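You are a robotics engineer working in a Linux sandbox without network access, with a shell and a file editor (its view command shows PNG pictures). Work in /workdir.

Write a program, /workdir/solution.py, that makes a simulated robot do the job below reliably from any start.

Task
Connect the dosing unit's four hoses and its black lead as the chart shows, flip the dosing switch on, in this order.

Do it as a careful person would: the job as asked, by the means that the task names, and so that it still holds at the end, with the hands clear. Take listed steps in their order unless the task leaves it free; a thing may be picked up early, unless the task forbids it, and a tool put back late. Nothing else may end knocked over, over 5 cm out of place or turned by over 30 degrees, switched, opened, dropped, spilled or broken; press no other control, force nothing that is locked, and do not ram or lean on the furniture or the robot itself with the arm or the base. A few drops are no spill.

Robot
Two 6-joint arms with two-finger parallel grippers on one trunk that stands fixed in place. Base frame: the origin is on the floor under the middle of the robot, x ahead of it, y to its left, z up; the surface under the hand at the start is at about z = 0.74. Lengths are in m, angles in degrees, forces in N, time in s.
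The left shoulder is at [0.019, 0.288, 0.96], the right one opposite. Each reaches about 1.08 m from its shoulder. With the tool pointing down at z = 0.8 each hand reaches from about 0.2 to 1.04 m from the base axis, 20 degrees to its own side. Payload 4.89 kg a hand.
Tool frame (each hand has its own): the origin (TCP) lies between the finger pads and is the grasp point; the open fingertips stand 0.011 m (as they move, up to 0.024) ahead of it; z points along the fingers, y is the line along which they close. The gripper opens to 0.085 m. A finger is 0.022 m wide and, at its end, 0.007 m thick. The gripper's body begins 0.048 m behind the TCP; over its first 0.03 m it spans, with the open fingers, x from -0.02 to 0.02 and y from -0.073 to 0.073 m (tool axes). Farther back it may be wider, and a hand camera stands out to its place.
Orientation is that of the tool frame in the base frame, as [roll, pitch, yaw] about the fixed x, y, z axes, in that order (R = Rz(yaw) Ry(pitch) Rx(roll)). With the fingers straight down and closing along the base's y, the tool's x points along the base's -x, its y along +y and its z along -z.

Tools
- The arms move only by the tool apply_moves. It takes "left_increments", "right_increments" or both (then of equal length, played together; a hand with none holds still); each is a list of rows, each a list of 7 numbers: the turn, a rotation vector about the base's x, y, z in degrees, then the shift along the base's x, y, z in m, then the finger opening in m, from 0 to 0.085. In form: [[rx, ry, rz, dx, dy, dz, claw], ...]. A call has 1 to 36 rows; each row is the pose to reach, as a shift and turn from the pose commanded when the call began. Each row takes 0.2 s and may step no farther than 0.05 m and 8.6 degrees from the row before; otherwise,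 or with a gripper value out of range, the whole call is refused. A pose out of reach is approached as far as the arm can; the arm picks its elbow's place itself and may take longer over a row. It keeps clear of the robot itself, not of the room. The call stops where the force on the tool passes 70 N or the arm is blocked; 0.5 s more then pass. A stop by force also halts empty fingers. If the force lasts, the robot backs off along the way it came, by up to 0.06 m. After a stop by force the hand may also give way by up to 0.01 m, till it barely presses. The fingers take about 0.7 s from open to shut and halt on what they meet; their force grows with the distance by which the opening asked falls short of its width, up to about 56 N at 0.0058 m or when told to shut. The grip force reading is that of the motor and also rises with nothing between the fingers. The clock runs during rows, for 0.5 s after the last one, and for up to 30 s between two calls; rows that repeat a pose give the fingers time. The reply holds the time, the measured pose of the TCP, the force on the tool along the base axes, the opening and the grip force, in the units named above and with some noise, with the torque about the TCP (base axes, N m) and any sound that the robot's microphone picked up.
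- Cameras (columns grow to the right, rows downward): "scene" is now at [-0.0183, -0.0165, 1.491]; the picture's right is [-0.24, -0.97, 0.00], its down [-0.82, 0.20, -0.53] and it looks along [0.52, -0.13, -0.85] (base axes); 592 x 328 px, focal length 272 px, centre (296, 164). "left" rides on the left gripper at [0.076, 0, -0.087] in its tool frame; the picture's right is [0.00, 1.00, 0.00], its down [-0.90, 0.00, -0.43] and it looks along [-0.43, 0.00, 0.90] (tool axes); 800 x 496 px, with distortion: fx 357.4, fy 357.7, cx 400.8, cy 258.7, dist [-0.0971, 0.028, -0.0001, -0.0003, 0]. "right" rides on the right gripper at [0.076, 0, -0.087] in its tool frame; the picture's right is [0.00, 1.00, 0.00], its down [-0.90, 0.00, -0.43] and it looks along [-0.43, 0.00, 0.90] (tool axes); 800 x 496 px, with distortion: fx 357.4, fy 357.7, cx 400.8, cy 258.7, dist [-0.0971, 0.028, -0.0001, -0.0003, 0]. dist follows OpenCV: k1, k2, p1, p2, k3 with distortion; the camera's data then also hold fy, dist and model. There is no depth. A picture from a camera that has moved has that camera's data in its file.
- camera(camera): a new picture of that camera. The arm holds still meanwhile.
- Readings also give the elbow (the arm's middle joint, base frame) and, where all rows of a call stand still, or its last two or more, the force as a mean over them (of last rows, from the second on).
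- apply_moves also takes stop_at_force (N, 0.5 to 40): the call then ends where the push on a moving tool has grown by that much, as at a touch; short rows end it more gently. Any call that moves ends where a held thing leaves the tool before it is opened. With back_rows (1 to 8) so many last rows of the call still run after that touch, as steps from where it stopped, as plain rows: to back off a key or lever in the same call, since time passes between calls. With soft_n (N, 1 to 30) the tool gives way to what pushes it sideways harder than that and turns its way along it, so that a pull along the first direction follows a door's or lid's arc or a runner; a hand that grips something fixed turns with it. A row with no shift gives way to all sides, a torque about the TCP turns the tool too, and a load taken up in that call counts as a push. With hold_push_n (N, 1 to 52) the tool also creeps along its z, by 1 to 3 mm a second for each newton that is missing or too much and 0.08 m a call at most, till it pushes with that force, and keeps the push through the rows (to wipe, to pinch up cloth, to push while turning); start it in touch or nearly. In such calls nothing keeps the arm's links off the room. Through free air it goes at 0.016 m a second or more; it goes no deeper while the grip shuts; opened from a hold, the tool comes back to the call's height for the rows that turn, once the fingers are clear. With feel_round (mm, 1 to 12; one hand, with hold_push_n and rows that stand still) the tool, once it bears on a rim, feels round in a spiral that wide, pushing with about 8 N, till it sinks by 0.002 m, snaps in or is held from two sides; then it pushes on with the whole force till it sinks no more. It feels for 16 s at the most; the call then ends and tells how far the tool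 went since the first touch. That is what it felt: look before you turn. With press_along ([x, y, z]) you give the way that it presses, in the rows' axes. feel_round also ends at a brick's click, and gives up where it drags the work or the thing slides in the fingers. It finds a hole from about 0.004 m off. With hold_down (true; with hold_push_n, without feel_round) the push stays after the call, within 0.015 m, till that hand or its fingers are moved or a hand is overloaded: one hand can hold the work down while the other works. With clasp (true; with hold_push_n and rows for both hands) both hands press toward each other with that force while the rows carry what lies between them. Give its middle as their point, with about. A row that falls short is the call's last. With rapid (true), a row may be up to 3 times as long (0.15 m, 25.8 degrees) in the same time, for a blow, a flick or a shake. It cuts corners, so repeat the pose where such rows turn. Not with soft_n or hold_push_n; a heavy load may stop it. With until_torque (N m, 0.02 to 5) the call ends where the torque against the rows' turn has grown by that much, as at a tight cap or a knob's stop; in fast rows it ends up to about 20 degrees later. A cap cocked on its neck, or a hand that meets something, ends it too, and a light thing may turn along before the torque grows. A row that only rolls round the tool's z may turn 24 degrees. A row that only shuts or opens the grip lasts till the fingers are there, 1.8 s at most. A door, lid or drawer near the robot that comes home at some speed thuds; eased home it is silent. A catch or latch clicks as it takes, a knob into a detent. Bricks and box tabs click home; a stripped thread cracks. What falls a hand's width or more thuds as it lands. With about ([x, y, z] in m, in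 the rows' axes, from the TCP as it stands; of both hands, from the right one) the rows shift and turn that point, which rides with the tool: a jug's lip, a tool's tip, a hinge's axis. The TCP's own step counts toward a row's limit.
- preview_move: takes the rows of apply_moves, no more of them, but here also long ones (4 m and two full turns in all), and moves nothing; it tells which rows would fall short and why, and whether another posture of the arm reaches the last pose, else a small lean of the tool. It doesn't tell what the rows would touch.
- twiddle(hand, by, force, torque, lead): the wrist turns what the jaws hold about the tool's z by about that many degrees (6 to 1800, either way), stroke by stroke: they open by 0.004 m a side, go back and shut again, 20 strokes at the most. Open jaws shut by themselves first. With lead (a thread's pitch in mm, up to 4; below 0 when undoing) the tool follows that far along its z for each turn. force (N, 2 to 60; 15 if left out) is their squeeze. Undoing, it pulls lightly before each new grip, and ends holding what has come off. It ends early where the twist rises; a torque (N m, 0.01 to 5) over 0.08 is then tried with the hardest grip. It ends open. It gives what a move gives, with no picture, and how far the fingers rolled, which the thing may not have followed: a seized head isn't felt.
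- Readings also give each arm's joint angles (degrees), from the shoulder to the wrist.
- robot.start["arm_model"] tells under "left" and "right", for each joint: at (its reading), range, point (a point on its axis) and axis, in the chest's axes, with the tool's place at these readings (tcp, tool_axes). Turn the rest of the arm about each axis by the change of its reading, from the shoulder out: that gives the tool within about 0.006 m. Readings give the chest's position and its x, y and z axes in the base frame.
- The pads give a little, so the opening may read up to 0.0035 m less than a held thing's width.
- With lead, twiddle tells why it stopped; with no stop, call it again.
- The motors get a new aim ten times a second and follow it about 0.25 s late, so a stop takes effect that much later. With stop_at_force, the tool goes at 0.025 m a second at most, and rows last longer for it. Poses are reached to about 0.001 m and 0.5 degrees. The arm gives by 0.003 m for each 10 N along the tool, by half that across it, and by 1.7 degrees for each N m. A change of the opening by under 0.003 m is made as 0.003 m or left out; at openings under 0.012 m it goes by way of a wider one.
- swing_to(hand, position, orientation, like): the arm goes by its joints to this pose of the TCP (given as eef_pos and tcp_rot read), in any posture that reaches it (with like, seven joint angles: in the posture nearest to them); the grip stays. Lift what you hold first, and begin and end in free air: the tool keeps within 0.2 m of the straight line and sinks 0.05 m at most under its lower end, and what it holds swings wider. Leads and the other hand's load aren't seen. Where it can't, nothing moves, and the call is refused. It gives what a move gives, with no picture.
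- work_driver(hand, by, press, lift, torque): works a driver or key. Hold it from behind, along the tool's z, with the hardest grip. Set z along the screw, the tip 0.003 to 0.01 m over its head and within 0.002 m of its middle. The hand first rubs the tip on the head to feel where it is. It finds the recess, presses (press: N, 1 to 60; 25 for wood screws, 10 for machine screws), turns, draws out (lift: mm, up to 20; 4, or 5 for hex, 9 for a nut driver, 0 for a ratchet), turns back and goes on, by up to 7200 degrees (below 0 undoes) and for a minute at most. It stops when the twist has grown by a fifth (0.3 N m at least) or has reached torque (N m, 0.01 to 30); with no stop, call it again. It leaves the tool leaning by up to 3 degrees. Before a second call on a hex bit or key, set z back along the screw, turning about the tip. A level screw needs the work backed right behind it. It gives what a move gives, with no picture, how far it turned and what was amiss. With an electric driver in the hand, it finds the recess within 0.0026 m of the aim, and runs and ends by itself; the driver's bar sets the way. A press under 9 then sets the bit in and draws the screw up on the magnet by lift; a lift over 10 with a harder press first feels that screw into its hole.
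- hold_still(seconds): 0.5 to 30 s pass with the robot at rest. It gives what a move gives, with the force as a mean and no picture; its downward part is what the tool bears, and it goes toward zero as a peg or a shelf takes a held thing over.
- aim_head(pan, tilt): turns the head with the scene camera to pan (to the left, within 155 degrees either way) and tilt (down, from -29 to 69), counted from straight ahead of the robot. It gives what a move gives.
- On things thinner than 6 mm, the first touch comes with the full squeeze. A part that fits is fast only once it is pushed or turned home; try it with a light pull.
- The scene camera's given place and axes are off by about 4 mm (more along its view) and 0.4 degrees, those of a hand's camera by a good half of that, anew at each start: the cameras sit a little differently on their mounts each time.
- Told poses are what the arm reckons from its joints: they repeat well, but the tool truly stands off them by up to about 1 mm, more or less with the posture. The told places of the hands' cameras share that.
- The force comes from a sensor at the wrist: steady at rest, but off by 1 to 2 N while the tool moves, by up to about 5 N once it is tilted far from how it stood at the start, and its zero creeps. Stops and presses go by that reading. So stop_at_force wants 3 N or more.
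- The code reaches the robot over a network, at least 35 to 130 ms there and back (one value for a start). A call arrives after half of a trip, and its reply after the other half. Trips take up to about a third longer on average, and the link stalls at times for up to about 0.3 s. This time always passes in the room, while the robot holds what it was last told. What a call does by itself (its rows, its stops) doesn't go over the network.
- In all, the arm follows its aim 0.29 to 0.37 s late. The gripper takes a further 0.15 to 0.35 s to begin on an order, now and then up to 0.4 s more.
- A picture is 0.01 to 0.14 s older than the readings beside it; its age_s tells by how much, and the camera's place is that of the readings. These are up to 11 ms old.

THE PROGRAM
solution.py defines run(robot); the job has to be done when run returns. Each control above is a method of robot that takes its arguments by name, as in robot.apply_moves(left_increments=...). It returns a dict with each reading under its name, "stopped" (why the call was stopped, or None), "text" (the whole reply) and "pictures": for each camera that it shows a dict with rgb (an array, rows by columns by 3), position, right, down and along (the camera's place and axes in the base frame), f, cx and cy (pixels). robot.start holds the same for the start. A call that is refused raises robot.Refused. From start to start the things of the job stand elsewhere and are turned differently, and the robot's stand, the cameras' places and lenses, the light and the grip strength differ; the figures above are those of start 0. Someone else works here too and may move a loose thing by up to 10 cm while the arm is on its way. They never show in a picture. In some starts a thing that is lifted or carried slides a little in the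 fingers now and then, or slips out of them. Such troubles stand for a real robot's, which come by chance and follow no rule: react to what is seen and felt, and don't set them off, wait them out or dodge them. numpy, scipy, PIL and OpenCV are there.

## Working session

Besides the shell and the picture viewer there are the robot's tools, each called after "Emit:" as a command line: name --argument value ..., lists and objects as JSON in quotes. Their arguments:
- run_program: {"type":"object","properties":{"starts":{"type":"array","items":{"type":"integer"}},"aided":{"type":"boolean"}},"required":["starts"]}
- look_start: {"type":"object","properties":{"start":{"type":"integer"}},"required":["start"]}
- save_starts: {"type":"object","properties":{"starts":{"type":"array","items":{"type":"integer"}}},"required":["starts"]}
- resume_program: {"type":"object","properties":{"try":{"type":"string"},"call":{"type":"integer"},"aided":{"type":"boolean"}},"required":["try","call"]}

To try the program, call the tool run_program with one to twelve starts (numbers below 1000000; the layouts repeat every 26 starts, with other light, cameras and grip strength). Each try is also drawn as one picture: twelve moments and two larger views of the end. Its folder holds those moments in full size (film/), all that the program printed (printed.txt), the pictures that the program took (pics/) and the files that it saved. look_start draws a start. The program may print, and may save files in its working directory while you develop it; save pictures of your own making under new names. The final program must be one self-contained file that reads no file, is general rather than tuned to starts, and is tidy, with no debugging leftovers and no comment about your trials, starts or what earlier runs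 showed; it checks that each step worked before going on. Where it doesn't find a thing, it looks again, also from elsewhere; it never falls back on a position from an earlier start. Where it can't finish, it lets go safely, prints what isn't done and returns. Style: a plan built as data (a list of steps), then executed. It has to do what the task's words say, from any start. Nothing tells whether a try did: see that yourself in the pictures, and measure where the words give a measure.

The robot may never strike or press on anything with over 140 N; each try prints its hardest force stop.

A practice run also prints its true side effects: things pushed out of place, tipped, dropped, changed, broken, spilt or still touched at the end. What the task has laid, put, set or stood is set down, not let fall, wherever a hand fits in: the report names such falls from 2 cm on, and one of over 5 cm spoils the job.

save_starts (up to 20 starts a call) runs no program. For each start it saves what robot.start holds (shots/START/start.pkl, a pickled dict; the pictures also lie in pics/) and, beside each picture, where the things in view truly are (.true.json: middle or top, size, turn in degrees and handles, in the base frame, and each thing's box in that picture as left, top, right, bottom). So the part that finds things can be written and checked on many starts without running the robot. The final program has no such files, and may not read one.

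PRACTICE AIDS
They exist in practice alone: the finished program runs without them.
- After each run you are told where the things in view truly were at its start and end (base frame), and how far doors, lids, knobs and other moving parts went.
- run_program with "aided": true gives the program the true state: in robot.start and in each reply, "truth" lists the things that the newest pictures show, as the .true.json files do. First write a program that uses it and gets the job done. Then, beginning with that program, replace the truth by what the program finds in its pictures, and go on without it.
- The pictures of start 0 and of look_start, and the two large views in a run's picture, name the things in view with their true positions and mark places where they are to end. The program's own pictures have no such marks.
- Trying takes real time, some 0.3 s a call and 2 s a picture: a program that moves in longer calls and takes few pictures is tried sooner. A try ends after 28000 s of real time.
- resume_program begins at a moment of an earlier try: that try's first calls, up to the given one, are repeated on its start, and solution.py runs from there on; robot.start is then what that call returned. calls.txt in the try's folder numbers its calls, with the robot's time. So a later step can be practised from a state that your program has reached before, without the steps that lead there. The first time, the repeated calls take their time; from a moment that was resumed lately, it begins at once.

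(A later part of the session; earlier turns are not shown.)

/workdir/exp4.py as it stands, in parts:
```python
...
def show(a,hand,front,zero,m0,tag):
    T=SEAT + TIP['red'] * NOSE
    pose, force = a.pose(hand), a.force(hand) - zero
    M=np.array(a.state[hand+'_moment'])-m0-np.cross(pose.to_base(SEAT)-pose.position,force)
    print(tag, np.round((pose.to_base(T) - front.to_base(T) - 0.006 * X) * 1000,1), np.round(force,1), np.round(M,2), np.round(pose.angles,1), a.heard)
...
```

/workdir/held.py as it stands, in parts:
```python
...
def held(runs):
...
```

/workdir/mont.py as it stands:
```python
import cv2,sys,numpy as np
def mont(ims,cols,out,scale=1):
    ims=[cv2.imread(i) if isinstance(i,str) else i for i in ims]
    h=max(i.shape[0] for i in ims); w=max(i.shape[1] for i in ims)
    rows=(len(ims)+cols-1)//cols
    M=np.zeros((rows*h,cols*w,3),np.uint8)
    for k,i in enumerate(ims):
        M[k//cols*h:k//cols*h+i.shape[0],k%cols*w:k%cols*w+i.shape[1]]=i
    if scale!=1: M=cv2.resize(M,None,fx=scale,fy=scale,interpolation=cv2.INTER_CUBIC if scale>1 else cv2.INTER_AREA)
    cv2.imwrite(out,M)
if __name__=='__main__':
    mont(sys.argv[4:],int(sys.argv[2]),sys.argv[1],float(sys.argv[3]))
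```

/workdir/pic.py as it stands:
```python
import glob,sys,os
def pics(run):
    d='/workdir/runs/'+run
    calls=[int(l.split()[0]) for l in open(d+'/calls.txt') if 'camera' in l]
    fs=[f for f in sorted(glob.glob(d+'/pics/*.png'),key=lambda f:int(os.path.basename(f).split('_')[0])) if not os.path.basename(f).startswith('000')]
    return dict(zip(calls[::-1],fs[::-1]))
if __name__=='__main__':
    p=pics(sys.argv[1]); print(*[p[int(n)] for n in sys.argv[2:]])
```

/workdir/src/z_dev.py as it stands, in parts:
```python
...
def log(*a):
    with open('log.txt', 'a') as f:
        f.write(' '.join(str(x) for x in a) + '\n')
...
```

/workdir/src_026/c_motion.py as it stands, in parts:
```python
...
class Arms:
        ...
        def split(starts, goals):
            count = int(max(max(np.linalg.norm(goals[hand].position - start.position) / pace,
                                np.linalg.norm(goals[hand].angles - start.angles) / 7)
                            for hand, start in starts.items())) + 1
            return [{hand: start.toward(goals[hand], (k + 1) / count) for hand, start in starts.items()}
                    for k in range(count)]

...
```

View /workdir/runs/027_start55/film.png

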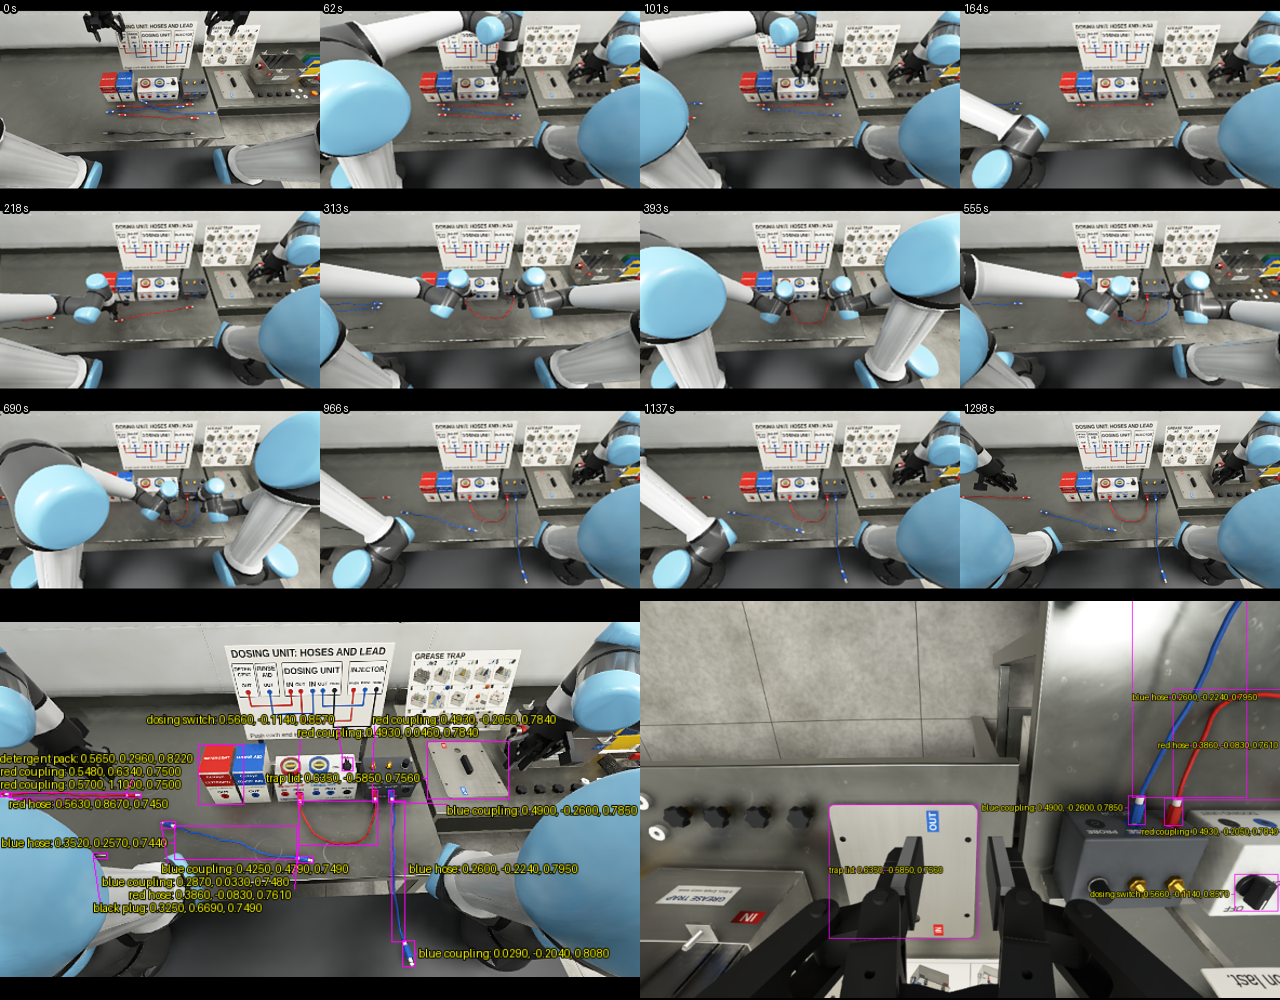

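```bash
cd /workdir && cat > show.sh <<'EOF'
#!/bin/bash
# show.sh RUN FROM TO : log lines between two call numbers, shortened
awk -v a=$2 -v b=$3 '/^#/{n=substr($1,2)+0} n>=a && n<=b' runs/$1/log.txt | grep -vE '^(option|down)|camera' | sed -E 's/ rt[0-9]+//; s/(right|left)_joint.*//; s/\| .*//; s/; the commanded.*//; s/stops so far: //; s/\(the readings.*//; s/, /,/g' | cut -c1-${4:-230}
EOF
chmod +x show.sh; grep -n '^held' runs/027_start55/log.txt | tr '\n' ';'; echo; ./show.sh 027_start55 392 432
```

```text
174:held right -1.5;177:held left -1.0;224:held right -1.8;227:held left -1.0;309:held right -6.8;336:held right -6.5;339:held left -10.11111111111111;366:held right -7.5;369:held left -6.833333333333333;587:held right -0.8;590:held left -1.0;632:held right -0.8;635:held left -2.0;718:held right -1.2;721:held left -1.0;763:held right -1.8;766:held left -18.0;
#392 t726.9 r [0.4547,-0.2593,0.8049] [180.0,22.8,-180.0] F[-31.2,0.5,34.7] w0.0064 11,the hardest at 80 N
#393 t727.8 r [0.4548,-0.2593,0.8048] [-179.9,22.9,-179.9] F[-40.4,0.3,41.8] w0.0064 11,the hardest at 80 N
#394 t728.7 r [0.4549,-0.2593,0.8048] [-179.9,22.7,-179.9] F[-48.4,0.6,46.8] w0.0064 11,the hardest at 80 N
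#395 t729.5 r [0.455,-0.2592,0.8057] [-179.8,22.5,-179.9] F[-4.1,0.9,6.6] w0.0059 12,the hardest at 80 N stopped in row 1 (right hand): the force on the tool passed its limit at 79 N 
#396 t730.5 r [0.4549,-0.2591,0.8051] [-179.8,22.5,-179.8] F[-12.6,1.9,17.1] w0.0059 12,the hardest at 80 N
#397 t731.3 r [0.4549,-0.2592,0.805] [179.8,22.8,-180.0] F[-23.8,1.0,25.5] w0.0064 12,the hardest at 80 N
push right blue -14.4:-0 -14.4:9 -14.5:18 -14.4:26 -14.3:34 -12.8:39(7) -12.3:46(14) -8.8:46(21) -7.9:53(28) -8.1:54(21) -7.8:58(14) -7.8:54(7) -8.0:8 -8.3:15 -8.3:25 -8.0:35 -7.9:43(7) -7.7:52(14) -8.5:5(21) -8.5:16(21) -8.4:25(2
#398 t732.2 r [0.4545,-0.2592,0.8047] [179.8,24.0,180.0] F[-6.1,0.9,26.2] w0.0064 12,the hardest at 80 N
#399 t733.1 r [0.4544,-0.259,0.8046] [-179.6,23.8,-179.8] F[-0.7,0.9,29.7] w0.0064 12,the hardest at 80 N
#400 t735.5 r [0.4534,-0.2592,0.8057] [-179.6,23.9,-179.8] F[1.6,2.1,0.4] w0.0299 12,the hardest at 80 N
#401 t736.8 r [0.4468,-0.2605,0.7853] [179.8,21.9,179.9] F[0.8,2.2,0.6] w0.0299 12,the hardest at 80 N
#402 t741.7 l [0.4129,-0.0546,0.8033] [179.9,23.0,179.9] F[-0.4,-0.3,-1.8] w0.0165 r [0.4068,-0.2606,0.7844] [179.8,21.9,179.9] F[1.1,2.0,0.8] w0.0299 12,the hardest at 80 N
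#403 t742.6 r [0.4069,-0.2606,0.7844] [179.8,21.9,179.9] F[1.0,1.9,1.1] w0.0299 12,the hardest at 80 N
#404 t744.3 r [0.3897,-0.2608,0.8407] [179.8,21.9,179.9] F[1.4,1.9,0.5] w0.0299 12,the hardest at 80 N
#405 t747.4 r [0.4001,-0.4998,1.03] [-180.0,-0.1,179.9] F[0.1,-0.2,0.1] w0.0299 12,the hardest at 80 N
#406 t752.0 l [0.4151,0.2618,0.8338] [-179.8,23.0,-128.1] F[0.6,-2.1,-0.6] w0.0 heard: thud,thud 12,the hardest at 80 N stopped in row 20 (left hand): the held thing left the tool
#407 t755.7 l [0.415,0.2617,0.7679] [-179.8,23.0,-128.1] F[0.2,-1.8,0.1] w0.0 12,the hardest at 80 N
#408 t757.2 l [0.4151,0.2617,0.7679] [-179.8,23.0,-128.1] F[-0.4,-1.7,-0.3] w0.0299 12,the hardest at 80 N
TROUBLE the right hand did not get where it was sent .2,101.9,90.0,-35.7] 
#409 t761.1 l [0.4301,-0.0418,1.0295] [180.0,-12.1,179.9] F[-0.1,-0.2,-0.3] w0.0299 r [0.4001,-0.4999,1.03] [-180.0,-0.1,179.9] F[0.4,-0.6,0.1] w0.0299 12,the hardest at 80 N
#411 t764.9 l [0.4441,0.4074,1.0298] [180.0,-12.1,-180.0] F[0.2,-0.1,-0.4] w0.0299 r [0.4,-0.5,1.0299] [-180.0,-0.1,179.9] F[0.4,-0.7,0.2] w0.0299 12,the hardest at 80 N
#413 t768.9 l [0.5103,0.9215,1.0499] [180.0,-12.1,-180.0] F[-0.2,0.5,-0.7] w0.0299 r [0.3999,-0.4997,1.0301] [180.0,0.5,-179.5] F[-0.1,-0.4,0.5] w0.0299 12,the hardest at 80 N
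map 14 [('red',[([0.546,0.638],-94),([0.57,1.098],88)]),('blue',[([0.502,0.675],-91),([0.509,1.139],90)]),('black',[([0.326,0.686],-91),([0.33,1.139],91)])]
#415 t776.6 l [0.5799,0.8296,1.0709] [179.8,-11.6,180.0] F[0.3,0.5,-0.6] w0.0299 r [0.4,-0.5006,1.0302] [179.9,0.0,179.9] F[0.2,-0.7,0.3] w0.0299 12,the hardest at 80 N
#417 t780.6 l [0.5144,0.318,1.0498] [180.0,-12.1,180.0] F[0.0,0.6,0.0] w0.0299 r [0.4,-0.4995,1.0296] [179.9,0.0,179.9] F[-0.7,-0.4,0.8] w0.0299 12,the hardest at 80 N
#419 t784.4 l [0.5005,-0.1324,1.0501] [180.0,-12.1,180.0] F[-0.1,0.6,-0.5] w0.0299 r [0.4,-0.5003,1.0301] [179.9,0.0,179.9] F[-0.5,-0.4,0.2] w0.0299 12,the hardest at 80 N
map 15 [('red',[([0.546,0.638],-94),([0.57,1.099],89)]),('blue',[([0.502,0.676],-91),([0.51,1.139],90)]),('black',[([0.326,0.686],-91),([0.33,1.139],91)])]
#421 t795.9 l [0.4003,-0.0501,1.0694] [-179.8,-12.0,180.0] F[0.2,-0.2,-0.1] w0.0299 r [0.4002,-0.4997,1.0304] [-179.6,-0.1,179.9] F[-0.2,-0.5,0.5] w0.0299 12,the hardest at 80 N
#423 t799.7 l [0.4144,0.3991,1.0704] [180.0,-12.0,-179.9] F[0.5,0.0,-0.5] w0.0299 r [0.4003,-0.5,1.0303] [179.8,-0.1,179.9] F[-0.1,-0.5,0.5] w0.0299 12,the hardest at 80 N
#425 t803.7 l [0.4799,0.9118,1.0897] [180.0,-12.0,-179.9] F[-0.1,0.0,-0.2] w0.0299 r [0.399,-0.5002,1.0293] [-179.9,0.0,-179.7] F[0.1,-0.6,0.4] w0.0299 12,the hardest at 80 N
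map 16 [('red',[([0.546,0.639],-94),([0.57,1.099],89)]),('blue',[([0.502,0.676],-91),([0.51,1.139],90)]),('black',[([0.325,0.68],-92),([0.33,1.139],91)])]
#427 t819.7 l [0.5023,0.6765,0.8247] [-180.0,0.1,-91.3] F[-0.5,-0.3,0.4] w0.0299 12,the hardest at 80 N
pinch blue behind 0.000 tilt 0 cost 0.00 [0.5023 0.6763 0.7485]
find_end blue [0.5033 0.6764 0.7485] [0.001  0.0001 0.    ] -91 0.86
#429 t821.1 l [0.5035,0.6757,0.7867] [-180.0,0.1,-91.3] F[-0.5,-0.8,-0.4] w0.0249 12,the hardest at 80 N
#430 t823.0 l [0.5034,0.6766,0.7641] [-180.0,0.1,-91.3] F[-0.6,0.3,0.1] w0.0249 12,the hardest at 80 N
#431 t824.5 l [0.5034,0.6767,0.7642] [180.0,-0.4,-91.3] F[-0.5,-0.4,0.5] w0.0167 12,the hardest at 80 N
#432 t831.8 l [0.2885,0.037,0.7767] [179.9,0.2,-94.7] F[-0.2,-0.8,-0.5] w0.0165 12,the hardest at 80 N
```

```bash
cd /workdir && ./show.sh 027_start55 276 372 170 | sed -E 's/ [0-9]+,the hardest at [0-9]+ N//'; grep '^push right blue' runs/027_start55/log.txt | cut -c1-700
```

```text
#276 t617.3 r [0.4629,-0.2604,0.8025] [-178.9,23.0,-179.5] F[-20.0,2.0,1.8] w0.0165
push right blue -6.0:-0 -2.5:0 0.0:1 0.0:9 -0.0:18 0.1:20(-4) -0.1:19(-8) 0.3:20(-4) 0.3:20 [] z -0.9
#277 t618.2 r [0.4622,-0.2604,0.8034] [-179.5,23.6,-179.6] F[-3.4,3.4,-1.4] w0.0165
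#278 t619.5 r [0.4625,-0.2609,0.8038] [-180.0,23.4,179.7] F[-2.3,2.2,-1.0] w0.0165
#279 t620.6 r [0.4575,-0.2607,0.8039] [179.9,23.6,179.7] F[0.3,2.2,0.4] w0.0165
#280 t621.7 r [0.4566,-0.2605,0.807] [179.9,23.1,179.7] F[0.3,1.9,0.5] w0.0165
#281 t622.8 r [0.4566,-0.2605,0.8071] [179.9,23.1,179.7] F[-0.1,1.7,0.6] w0.0165
#282 t623.7 r [0.4588,-0.2606,0.8071] [179.9,23.1,-179.8] F[-0.1,1.8,0.7] w0.0165
#283 t624.6 r [0.4621,-0.2609,0.8072] [-179.5,22.6,-179.6] F[0.1,2.3,0.6] w0.0165
#284 t625.5 r [0.4626,-0.2607,0.807] [179.9,22.8,179.8] F[-7.8,2.5,1.4] w0.0165
#285 t626.4 r [0.4625,-0.2608,0.807] [179.9,22.6,179.8] F[-14.9,1.9,3.7] w0.0165
#286 t627.3 r [0.4624,-0.2599,0.8071] [-176.4,22.4,-178.5] F[-19.7,-0.9,0.8] w0.0165
#287 t628.2 r [0.4624,-0.259,0.8063] [-172.7,22.8,-177.2] F[-20.1,-0.1,2.9] w0.0165
#288 t629.1 r [0.4624,-0.2594,0.8064] [-175.0,23.0,-178.1] F[-19.5,1.7,1.8] w0.0165
#289 t630.0 r [0.4622,-0.2605,0.8068] [-179.0,22.9,-179.5] F[-19.5,2.8,1.4] w0.0165
push right blue -6.0:-0 -3.8:0 -0.6:0 -0.1:8 -0.2:15 -0.4:20(-4) -0.2:20(-8) -0.2:20(-4) -0.4:20 [] z 3.3
#290 t630.9 r [0.462,-0.2607,0.8066] [-179.5,23.4,-179.6] F[-5.6,2.4,-1.3] w0.0165
#291 t631.8 r [0.462,-0.2607,0.8078] [180.0,23.5,179.7] F[0.4,2.3,0.4] w0.0165
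#292 t632.9 r [0.4564,-0.2607,0.8078] [-180.0,23.5,179.6] F[1.3,2.2,0.4] w0.0165
#293 t634.0 r [0.456,-0.2608,0.8006] [-180.0,23.5,-179.9] F[0.8,2.0,0.5] w0.0165
#294 t635.1 r [0.456,-0.2608,0.8007] [-180.0,23.5,-179.9] F[0.7,1.9,0.4] w0.0165
#295 t636.0 r [0.4595,-0.2609,0.8004] [180.0,23.0,-179.9] F[0.4,2.1,0.3] w0.0165
#296 t636.9 r [0.4622,-0.261,0.8003] [180.0,23.0,-179.9] F[-0.1,2.2,0.6] w0.0165
#297 t637.8 r [0.4649,-0.2611,0.8002] [180.0,22.9,-179.8] F[-0.8,2.1,0.2] w0.0165
#298 t638.7 r [0.4656,-0.2602,0.8002] [180.0,22.6,179.7] F[-6.6,2.1,1.1] w0.0165
#299 t639.6 r [0.4667,-0.2602,0.7998] [180.0,22.7,-179.8] F[-11.6,1.7,0.9] w0.0165
#300 t640.5 r [0.4676,-0.2595,0.8003] [-177.1,22.7,-178.9] F[-19.7,3.0,2.7] w0.0165
#301 t641.4 r [0.4686,-0.2582,0.7996] [-172.3,22.8,-177.1] F[-14.5,0.0,2.4] w0.0165
#302 t642.2 r [0.4699,-0.2587,0.8001] [-174.8,22.5,-178.0] F[-16.6,2.6,0.8] w0.0165
#303 t643.1 r [0.4701,-0.2597,0.8001] [-178.6,22.6,-179.4] F[-18.2,1.4,0.2] w0.0165
push right blue -6.4:-0 -3.1:0 -0.4:1 2.3:2 2.9:7 4.0:12 4.9:20(-4) 6.0:15(-8) 7.2:17(-4) 7.4:19 [] z -3.4
#304 t644.0 r [0.4701,-0.26,0.8] [-179.5,22.8,-179.6] F[-25.8,2.7,3.8] w0.0165
#305 t644.9 r [0.4712,-0.2617,0.7998] [174.4,22.7,177.9] F[-32.3,4.5,3.6] w0.0165
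#306 t645.8 r [0.4719,-0.2634,0.7997] [167.4,22.2,175.4] F[-31.7,3.7,3.0] w0.0167
#307 t646.8 r [0.4721,-0.2651,0.7995] [159.6,21.7,172.0] F[-35.2,2.4,1.9] w0.0167
#308 t647.7 r [0.4728,-0.267,0.7989] [152.2,20.6,169.4] F[-31.4,4.8,0.4] w0.0167
#309 t648.6 r [0.4735,-0.2659,0.7991] [155.7,21.1,170.6] F[-34.1,1.8,1.1] w0.0165
#310 t649.5 r [0.474,-0.2641,0.7998] [162.0,21.9,172.6] F[-29.9,2.3,2.3] w0.0165
#311 t650.5 r [0.4747,-0.2624,0.8001] [170.0,22.4,176.1] F[-32.6,0.4,0.6] w0.0167
#312 t651.3 r [0.4751,-0.2605,0.8] [178.0,23.2,179.3] F[-33.7,1.3,0.2] w0.0165
push right blue 7.4:19 7.4:27 8.5:33(7) 9.2:32(14) 9.5:36(21) 10.2:32(28) 10.9:35(21) 11.4:31(14) 12.0:33(7) 12.6:34 [] z -3.4
#313 t652.2 r [0.475,-0.2601,0.7998] [179.4,23.6,179.8] F[-3.8,2.8,-3.5] w0.0165
#314 t653.1 r [0.475,-0.2601,0.7998] [180.0,23.6,-179.9] F[-2.0,2.4,-4.6] w0.0165
#315 t654.9 r [0.475,-0.2601,0.7999] [180.0,23.6,-179.9] F[0.6,1.9,0.6] w0.0299
#316 t656.4 r [0.4479,-0.2602,0.7993] [180.0,23.7,-179.9] F[0.8,1.6,0.4] w0.0299
#317 t657.9 r [0.448,-0.2602,0.7992] [180.0,23.7,-179.9] F[0.8,1.7,0.6] w0.0088
regrip 0.0088
#318 t658.8 r [0.4483,-0.2602,0.7996] [-180.0,22.8,-179.9] F[-8.4,1.9,0.9] w0.0088
#319 t659.6 r [0.4483,-0.2602,0.7996] [-180.0,22.5,-179.9] F[-16.8,1.7,3.8] w0.0088
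#320 t660.5 r [0.4484,-0.2603,0.7996] [-180.0,22.4,-179.9] F[-24.9,1.8,4.9] w0.0088
#321 t661.4 r [0.4485,-0.2599,0.7997] [179.9,22.3,179.8] F[-33.0,1.9,4.0] w0.0088
#322 t662.3 r [0.4499,-0.2615,0.8004] [174.7,22.6,177.9] F[-38.1,-0.1,6.0] w0.0088
#323 t663.2 r [0.4503,-0.2637,0.8004] [167.3,22.4,174.7] F[-44.8,1.2,11.7] w0.0088
#324 t664.1 r [0.4538,-0.2673,0.8032] [159.4,21.8,172.1] F[-45.4,-4.4,20.3] w0.0064
#325 t665.0 r [0.4547,-0.2699,0.8024] [152.4,20.7,169.9] F[-52.6,-5.2,26.0] w0.0064
#326 t665.9 r [0.4545,-0.2684,0.8029] [155.5,21.0,170.6] F[-53.3,-3.9,31.7] w0.0064
#327 t666.8 r [0.4548,-0.2666,0.8037] [162.0,22.2,173.3] F[-57.0,-2.2,37.7] w0.0064
#328 t667.7 r [0.4547,-0.2641,0.8046] [170.2,22.9,176.4] F[-53.6,1.6,41.5] w0.0053
#329 t668.8 r [0.4546,-0.2613,0.8054] [176.2,23.1,178.7] F[-7.6,2.3,5.2] w0.0055 stopped in row 1 (right hand): the force on the tool passed its lim
#330 t669.7 r [0.4543,-0.26,0.805] [179.1,22.9,179.9] F[-14.4,1.7,13.3] w0.0059
#331 t670.6 r [0.4543,-0.2596,0.8049] [179.7,23.0,179.6] F[-24.6,1.5,25.5] w0.0064
#332 t671.5 r [0.4548,-0.2595,0.8048] [-179.8,22.3,179.9] F[-34.3,1.3,32.8] w0.0064
#333 t672.4 r [0.4548,-0.2616,0.8045] [174.6,22.7,178.1] F[-42.2,1.6,40.2] w0.0064
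#334 t673.3 r [0.4549,-0.2643,0.804] [167.1,22.5,175.2] F[-51.1,-1.9,45.0] w0.0068
#335 t674.2 r [0.4542,-0.2647,0.8046] [164.5,22.0,174.4] F[-4.2,5.4,5.2] w0.0055 stopped in row 1 (right hand): the force on the tool passed its lim
#336 t675.1 r [0.4541,-0.2669,0.8034] [158.8,21.6,172.1] F[-15.2,1.7,14.3] w0.0059
#337 t676.0 r [0.4543,-0.2673,0.8032] [157.4,21.0,171.5] F[-24.2,-0.3,23.1] w0.0064
#338 t677.0 r [0.4543,-0.2673,0.803] [157.4,21.2,171.5] F[-34.0,-3.5,30.3] w0.0064
#339 t677.9 r [0.4545,-0.2692,0.8023] [151.7,20.3,169.8] F[-42.7,-0.5,37.3] w0.0064
#340 t678.8 r [0.4547,-0.268,0.8026] [155.6,20.9,170.8] F[-48.7,-4.0,43.4] w0.0064
#341 t679.8 r [0.4545,-0.2659,0.8042] [161.3,21.3,172.7] F[-6.5,2.5,6.7] w0.0059 stopped in row 1 (right hand): the force on the tool passed its lim
#342 t680.7 r [0.4546,-0.2653,0.8044] [163.6,21.8,173.7] F[-14.9,2.0,16.3] w0.0059
#343 t681.6 r [0.4546,-0.2649,0.8044] [164.7,22.1,174.2] F[-24.4,0.2,26.2] w0.0059
#344 t682.6 r [0.4547,-0.2648,0.8043] [164.7,22.1,174.2] F[-33.2,0.6,33.5] w0.0064
#345 t683.5 r [0.4549,-0.2624,0.8043] [170.2,22.5,176.1] F[-42.4,1.0,41.5] w0.0068
#346 t684.5 r [0.4551,-0.2599,0.8047] [177.9,22.4,179.0] F[-50.5,1.8,48.4] w0.0068
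#347 t685.5 r [0.4544,-0.2593,0.8053] [178.6,22.5,179.4] F[-3.2,2.4,5.0] w0.0059 stopped in row 1 (right hand): the force on the tool passed its lim
#348 t686.4 r [0.4543,-0.2589,0.8049] [179.6,22.7,179.8] F[-15.1,1.8,15.6] w0.0059
#349 t687.3 r [0.4545,-0.2589,0.8048] [179.7,22.6,179.8] F[-24.9,1.0,25.4] w0.0064
#350 t688.2 r [0.4545,-0.2587,0.8047] [-179.7,22.9,-179.9] F[-34.5,0.9,32.6] w0.0064
#351 t689.1 r [0.4546,-0.2588,0.8046] [-179.9,22.7,-179.9] F[-42.6,3.7,39.7] w0.0064
#352 t690.0 r [0.4548,-0.2587,0.8046] [-179.7,22.5,-179.9] F[-48.4,0.7,43.6] w0.0064
#353 t690.9 r [0.4546,-0.2587,0.8053] [-179.7,22.4,-179.9] F[-3.8,1.8,4.1] w0.0059 stopped in row 1 (right hand): the force on the tool passed its l
#354 t691.8 r [0.4545,-0.2589,0.8049] [179.8,22.7,179.9] F[-15.2,1.0,16.7] w0.0059
#355 t692.7 r [0.4546,-0.2589,0.8048] [179.8,22.7,179.9] F[-21.8,0.9,25.6] w0.0064
#356 t693.6 r [0.4545,-0.2588,0.8047] [-179.6,22.6,-179.8] F[-31.0,0.7,32.2] w0.0064
#357 t694.6 r [0.4545,-0.2589,0.8046] [-180.0,22.9,-179.9] F[-40.1,0.1,38.7] w0.0064
#358 t695.5 r [0.4546,-0.2589,0.8045] [180.0,22.6,-179.9] F[-49.0,0.0,45.9] w0.0064
#359 t696.4 r [0.4546,-0.2591,0.8054] [-179.9,22.4,-179.9] F[-3.9,1.4,5.1] w0.0059 stopped in row 1 (right hand): the force on the tool passed its l
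#360 t697.3 r [0.4545,-0.2591,0.805] [-179.9,22.7,-179.9] F[-15.7,1.4,18.4] w0.0059
#361 t698.2 r [0.4546,-0.2591,0.8049] [-179.9,22.6,-179.9] F[-21.8,1.3,25.5] w0.0064
#362 t699.1 r [0.4546,-0.2589,0.8048] [179.7,22.6,180.0] F[-30.6,0.7,32.5] w0.0064
#363 t700.0 r [0.4546,-0.2589,0.8047] [179.8,22.8,180.0] F[-40.1,0.5,38.6] w0.0064
#364 t700.9 r [0.4547,-0.2585,0.8046] [-179.5,22.8,179.8] F[-49.2,0.4,45.4] w0.0064
#365 t701.9 r [0.4545,-0.2589,0.8054] [-179.7,22.6,-179.9] F[-3.3,2.2,5.5] w0.0059 stopped in row 1 (right hand): the force on the tool passed its l
#366 t703.0 r [0.4545,-0.2591,0.805] [179.9,22.6,180.0] F[-14.9,1.5,16.7] w0.0059
#367 t703.9 r [0.4545,-0.2591,0.8049] [179.8,22.8,180.0] F[-21.9,1.6,25.3] w0.0064
#368 t704.8 r [0.4548,-0.2589,0.8049] [179.9,22.6,-180.0] F[-30.0,1.7,32.5] w0.0064
#369 t705.7 r [0.4548,-0.2587,0.8048] [-179.5,22.8,-179.7] F[-40.1,1.1,38.7] w0.0064
#370 t706.6 r [0.4549,-0.2587,0.8047] [-179.9,22.9,-179.8] F[-49.0,0.4,45.7] w0.0064
#371 t707.5 r [0.4548,-0.2588,0.8054] [-179.9,22.6,-180.0] F[-3.4,2.2,5.3] w0.0059 stopped in row 1 (right hand): the force on the tool passed its l
#372 t708.4 r [0.4548,-0.2588,0.8052] [-179.9,22.5,-179.9] F[-15.4,1.7,16.6] w0.0059
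push right blue -6.0:-0 -2.5:0 0.0:1 0.0:9 -0.0:18 0.1:20(-4) -0.1:19(-8) 0.3:20(-4) 0.3:20 [] z -0.9
push right blue -6.0:-0 -3.8:0 -0.6:0 -0.1:8 -0.2:15 -0.4:20(-4) -0.2:20(-8) -0.2:20(-4) -0.4:20 [] z 3.3
push right blue -6.4:-0 -3.1:0 -0.4:1 2.3:2 2.9:7 4.0:12 4.9:20(-4) 6.0:15(-8) 7.2:17(-4) 7.4:19 [] z -3.4
push right blue 7.4:19 7.4:27 8.5:33(7) 9.2:32(14) 9.5:36(21) 10.2:32(28) 10.9:35(21) 11.4:31(14) 12.0:33(7) 12.6:34 [] z -3.4
push right blue -14.4:-0 -14.4:9 -14.5:18 -14.4:26 -14.3:34 -12.8:39(7) -12.3:46(14) -8.8:46(21) -7.9:53(28) -8.1:54(21) -7.8:58(14) -7.8:54(7) -8.0:8 -8.3:15 -8.3:25 -8.0:35 -7.9:43(7) -7.7:52(14) -8.5:5(21) -8.5:16(21) -8.4:25(21) -8.4:35(21) -8.2:43(28) -8.0:49(21) -8.3:7(14) -8.1:16(14) -8.1:25(14) -8.0:34(14) -7.8:43(7) -7.7:51 -8.4:4 -8.4:16 -8.2:26 -8.1:35 -8.1:43 -8.0:49 -8.2:5 -8.2:16 -8.1:23 -8.2:32 -8.1:41 -8.1:50 -8.2:5 -8.2:16 -8.1:23 -8.1:31 -8.1:41 -8.0:50 -8.2:4 -8.2:16 -8.2:23 -7.9:31 -7.9:41 -7.7:50 -7.9:4 -8.0:16 -7.9:26 -7.8:32 -7.8:41 -7.6:49 -8.0:5 -8.0:15 -8.0:23 -7.9:32 -7.8:41 -7.7:49 -8.0:5 -8.1:16 -7.9:22 -7.8:33 -7.8:41 -7.7:50 -8.0:6 -8.0:17 -8.0:22 -8.0:32 -7.8:
```

```bash
cd /workdir && python3 - <<'EOF'
from held import held
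from mont import mont
import cv2,numpy as np,glob
H=held(['runs/027_start55','runs/027_start56']); ims=[]
for h in H:
    im=cv2.imread(h['f'])[225:415,340:470].copy()
    im=np.uint8(255*(im/255.)**0.7)
    cv2.putText(im,h['run'].split('start')[1]+h['hand'][0]+' #%d'%h['n'],(2,12),0,0.42,(0,255,255),1); ims.append(im)
mont(ims,12,'v/a.png',1.1)
EOF
grep '^held' runs/027_start56/log.txt | cut -c1-16 | tr '\n' ';'
```

```text
held right -4.0;held left -2.5;held right -4.5;held left -2.0;held right -1.0;held left -1.0;held right -7.5;held right -7.0;held left -8.5;held right -7.5;held left -8.0;held right -8.5;held left -6.0;held right -1.0;held left -2.0;held right -1.2;held left -2.0;held right -0.5;held left 0.1666;
```

View /workdir/v/a.png

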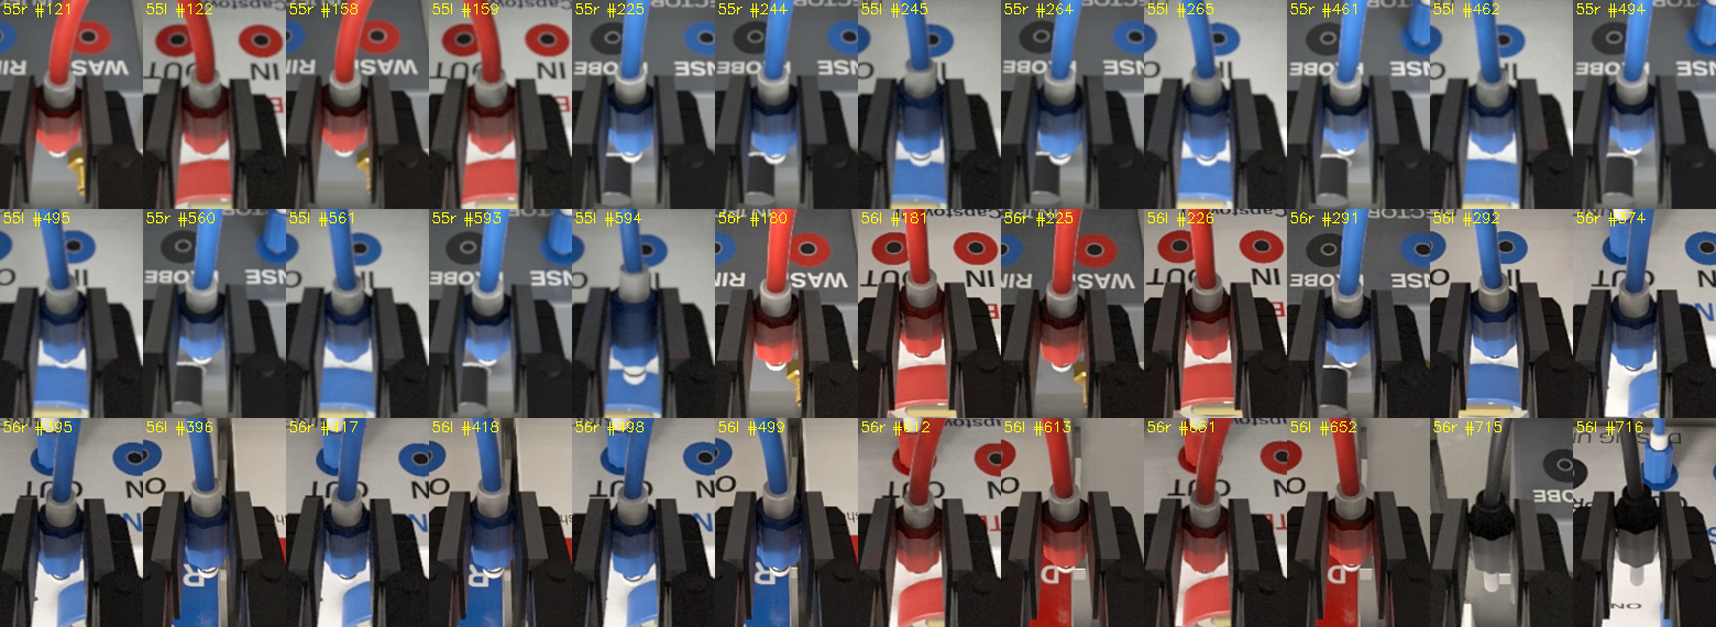

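```bash
cd /workdir && n=$(grep -B1 'CONNECTED injector RINSE' runs/027_start54/log.txt | head -1 | sed 's/#//;s/ .*//'); echo $n; ./show.sh 027_start54 $n $((n+26)) 260; ls runs/027_start54/film
```

```text
414
#414 t807.6 l [0.4522,-0.0237,0.8511] [-149.9,20.6,-168.4] F[0.3,0.9,0.0] w0.0304 r [0.4268,-0.2601,0.8565] [180.0,23.8,180.0] F[-2.0,1.0,-0.2] w0.0296
CONNECTED injector RINSE
#415 t810.6 l [0.4305,-0.0347,1.0303] [179.8,-11.9,-179.7] F[0.1,0.6,0.3] w0.0304 r [0.4,-0.5004,1.0305] [179.9,0.0,-179.9] F[-0.1,0.7,0.3] w0.0296
#417 t814.4 l [0.4441,0.4155,1.0297] [-179.7,-11.9,179.8] F[-0.4,-0.2,0.7] w0.0304 r [0.4001,-0.5002,1.0304] [179.9,0.0,-179.9] F[-0.4,0.4,0.3] w0.0296
#419 t818.3 l [0.5092,0.9291,1.0499] [-180.0,-12.0,179.9] F[0.6,0.3,0.2] w0.0304 r [0.4001,-0.4998,1.0293] [-179.7,0.1,179.6] F[-0.2,0.9,0.2] w0.0296
map 19 [('red',[([0.546,0.638],-93),([0.57,1.099],90)]),('black',[([0.326,0.68],-91),([0.332,1.14],91)])]
#421 t824.2 l [0.5809,0.8417,1.0704] [-180.0,-12.0,179.9] F[0.0,0.4,0.3] w0.0304 r [0.4005,-0.4999,1.0303] [179.8,0.0,180.0] F[-0.1,1.2,-0.4] w0.0296
#423 t828.2 l [0.5138,0.3263,1.0501] [-180.0,-11.9,179.9] F[1.5,1.3,1.6] w0.0304 r [0.3994,-0.5002,1.0295] [179.8,0.0,180.0] F[-0.2,0.9,0.1] w0.0296
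#425 t831.9 l [0.5007,-0.1232,1.0496] [179.7,-12.0,-179.6] F[0.7,0.3,0.0] w0.0304 r [0.4003,-0.4998,1.0304] [-179.6,0.1,-180.0] F[0.0,0.6,0.1] w0.0296
map 20 [('red',[([0.548,0.634],-94),([0.572,1.099],90)]),('black',[([0.326,0.68],-91),([0.332,1.14],91)])]
#427 t840.0 l [0.4002,-0.0779,1.0705] [-179.8,-12.1,179.8] F[0.2,0.3,0.7] w0.0304 r [0.3998,-0.5001,1.0302] [179.9,-0.5,-180.0] F[-0.1,0.7,0.3] w0.0296
#429 t843.8 l [0.4139,0.3713,1.0697] [-179.9,-12.1,179.8] F[0.2,0.1,0.9] w0.0304 r [0.3998,-0.5006,1.0302] [179.8,0.0,180.0] F[-0.2,0.9,-0.3] w0.0296
#431 t847.9 l [0.4801,0.887,1.0901] [179.8,-11.8,-179.6] F[0.3,0.1,0.8] w0.0304 r [0.4007,-0.4996,1.0288] [-179.7,0.1,180.0] F[-0.2,0.9,0.4] w0.0296
map 21 [('red',[([0.548,0.634],-94),([0.572,1.099],90)]),('black',[([0.326,0.68],-91),([0.332,1.14],90)])]
TROUBLE no blue hose is to be seen within reach  
#433 t858.5 l [0.5102,0.908,1.0497] [-179.7,-12.2,179.8] F[-0.4,0.7,1.0] w0.0304 r [0.3995,-0.5001,1.0309] [-179.7,0.1,180.0] F[-0.4,0.6,-0.1] w0.0296
#435 t862.4 l [0.444,0.3942,1.0304] [179.8,-12.1,179.9] F[0.1,1.3,0.6] w0.0304 r [0.4008,-0.5001,1.0297] [179.8,0.0,180.0] F[-0.4,0.9,-0.1] w0.0296
#437 t866.1 l [0.4302,-0.057,1.0299] [179.9,-12.0,-179.7] F[0.2,0.5,0.3] w0.0304 r [0.3996,-0.4999,1.0301] [179.8,0.0,180.0] F[-0.5,0.6,0.2] w0.0296
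map 22 [('red',[([0.546,0.639],-93),([0.571,1.099],90)]),('black',[([0.326,0.68],-91),([0.333,1.14],91)])]
#439 t872.6 l [0.5009,-0.1333,1.0496] [-180.0,-11.9,179.8] F[-0.6,0.2,1.0] w0.0304 r [0.3996,-0.4998,1.0301] [179.8,0.0,180.0] F[-0.4,0.2,-0.3] w0.0296
00_0s.png
01_42s.png
02_99s.png
03_138s.png
04_212s.png
05_267s.png
06_382s.png
07_480s.png
08_674s.png
09_840s.png
10_1108s.png
11_1191s.png
```

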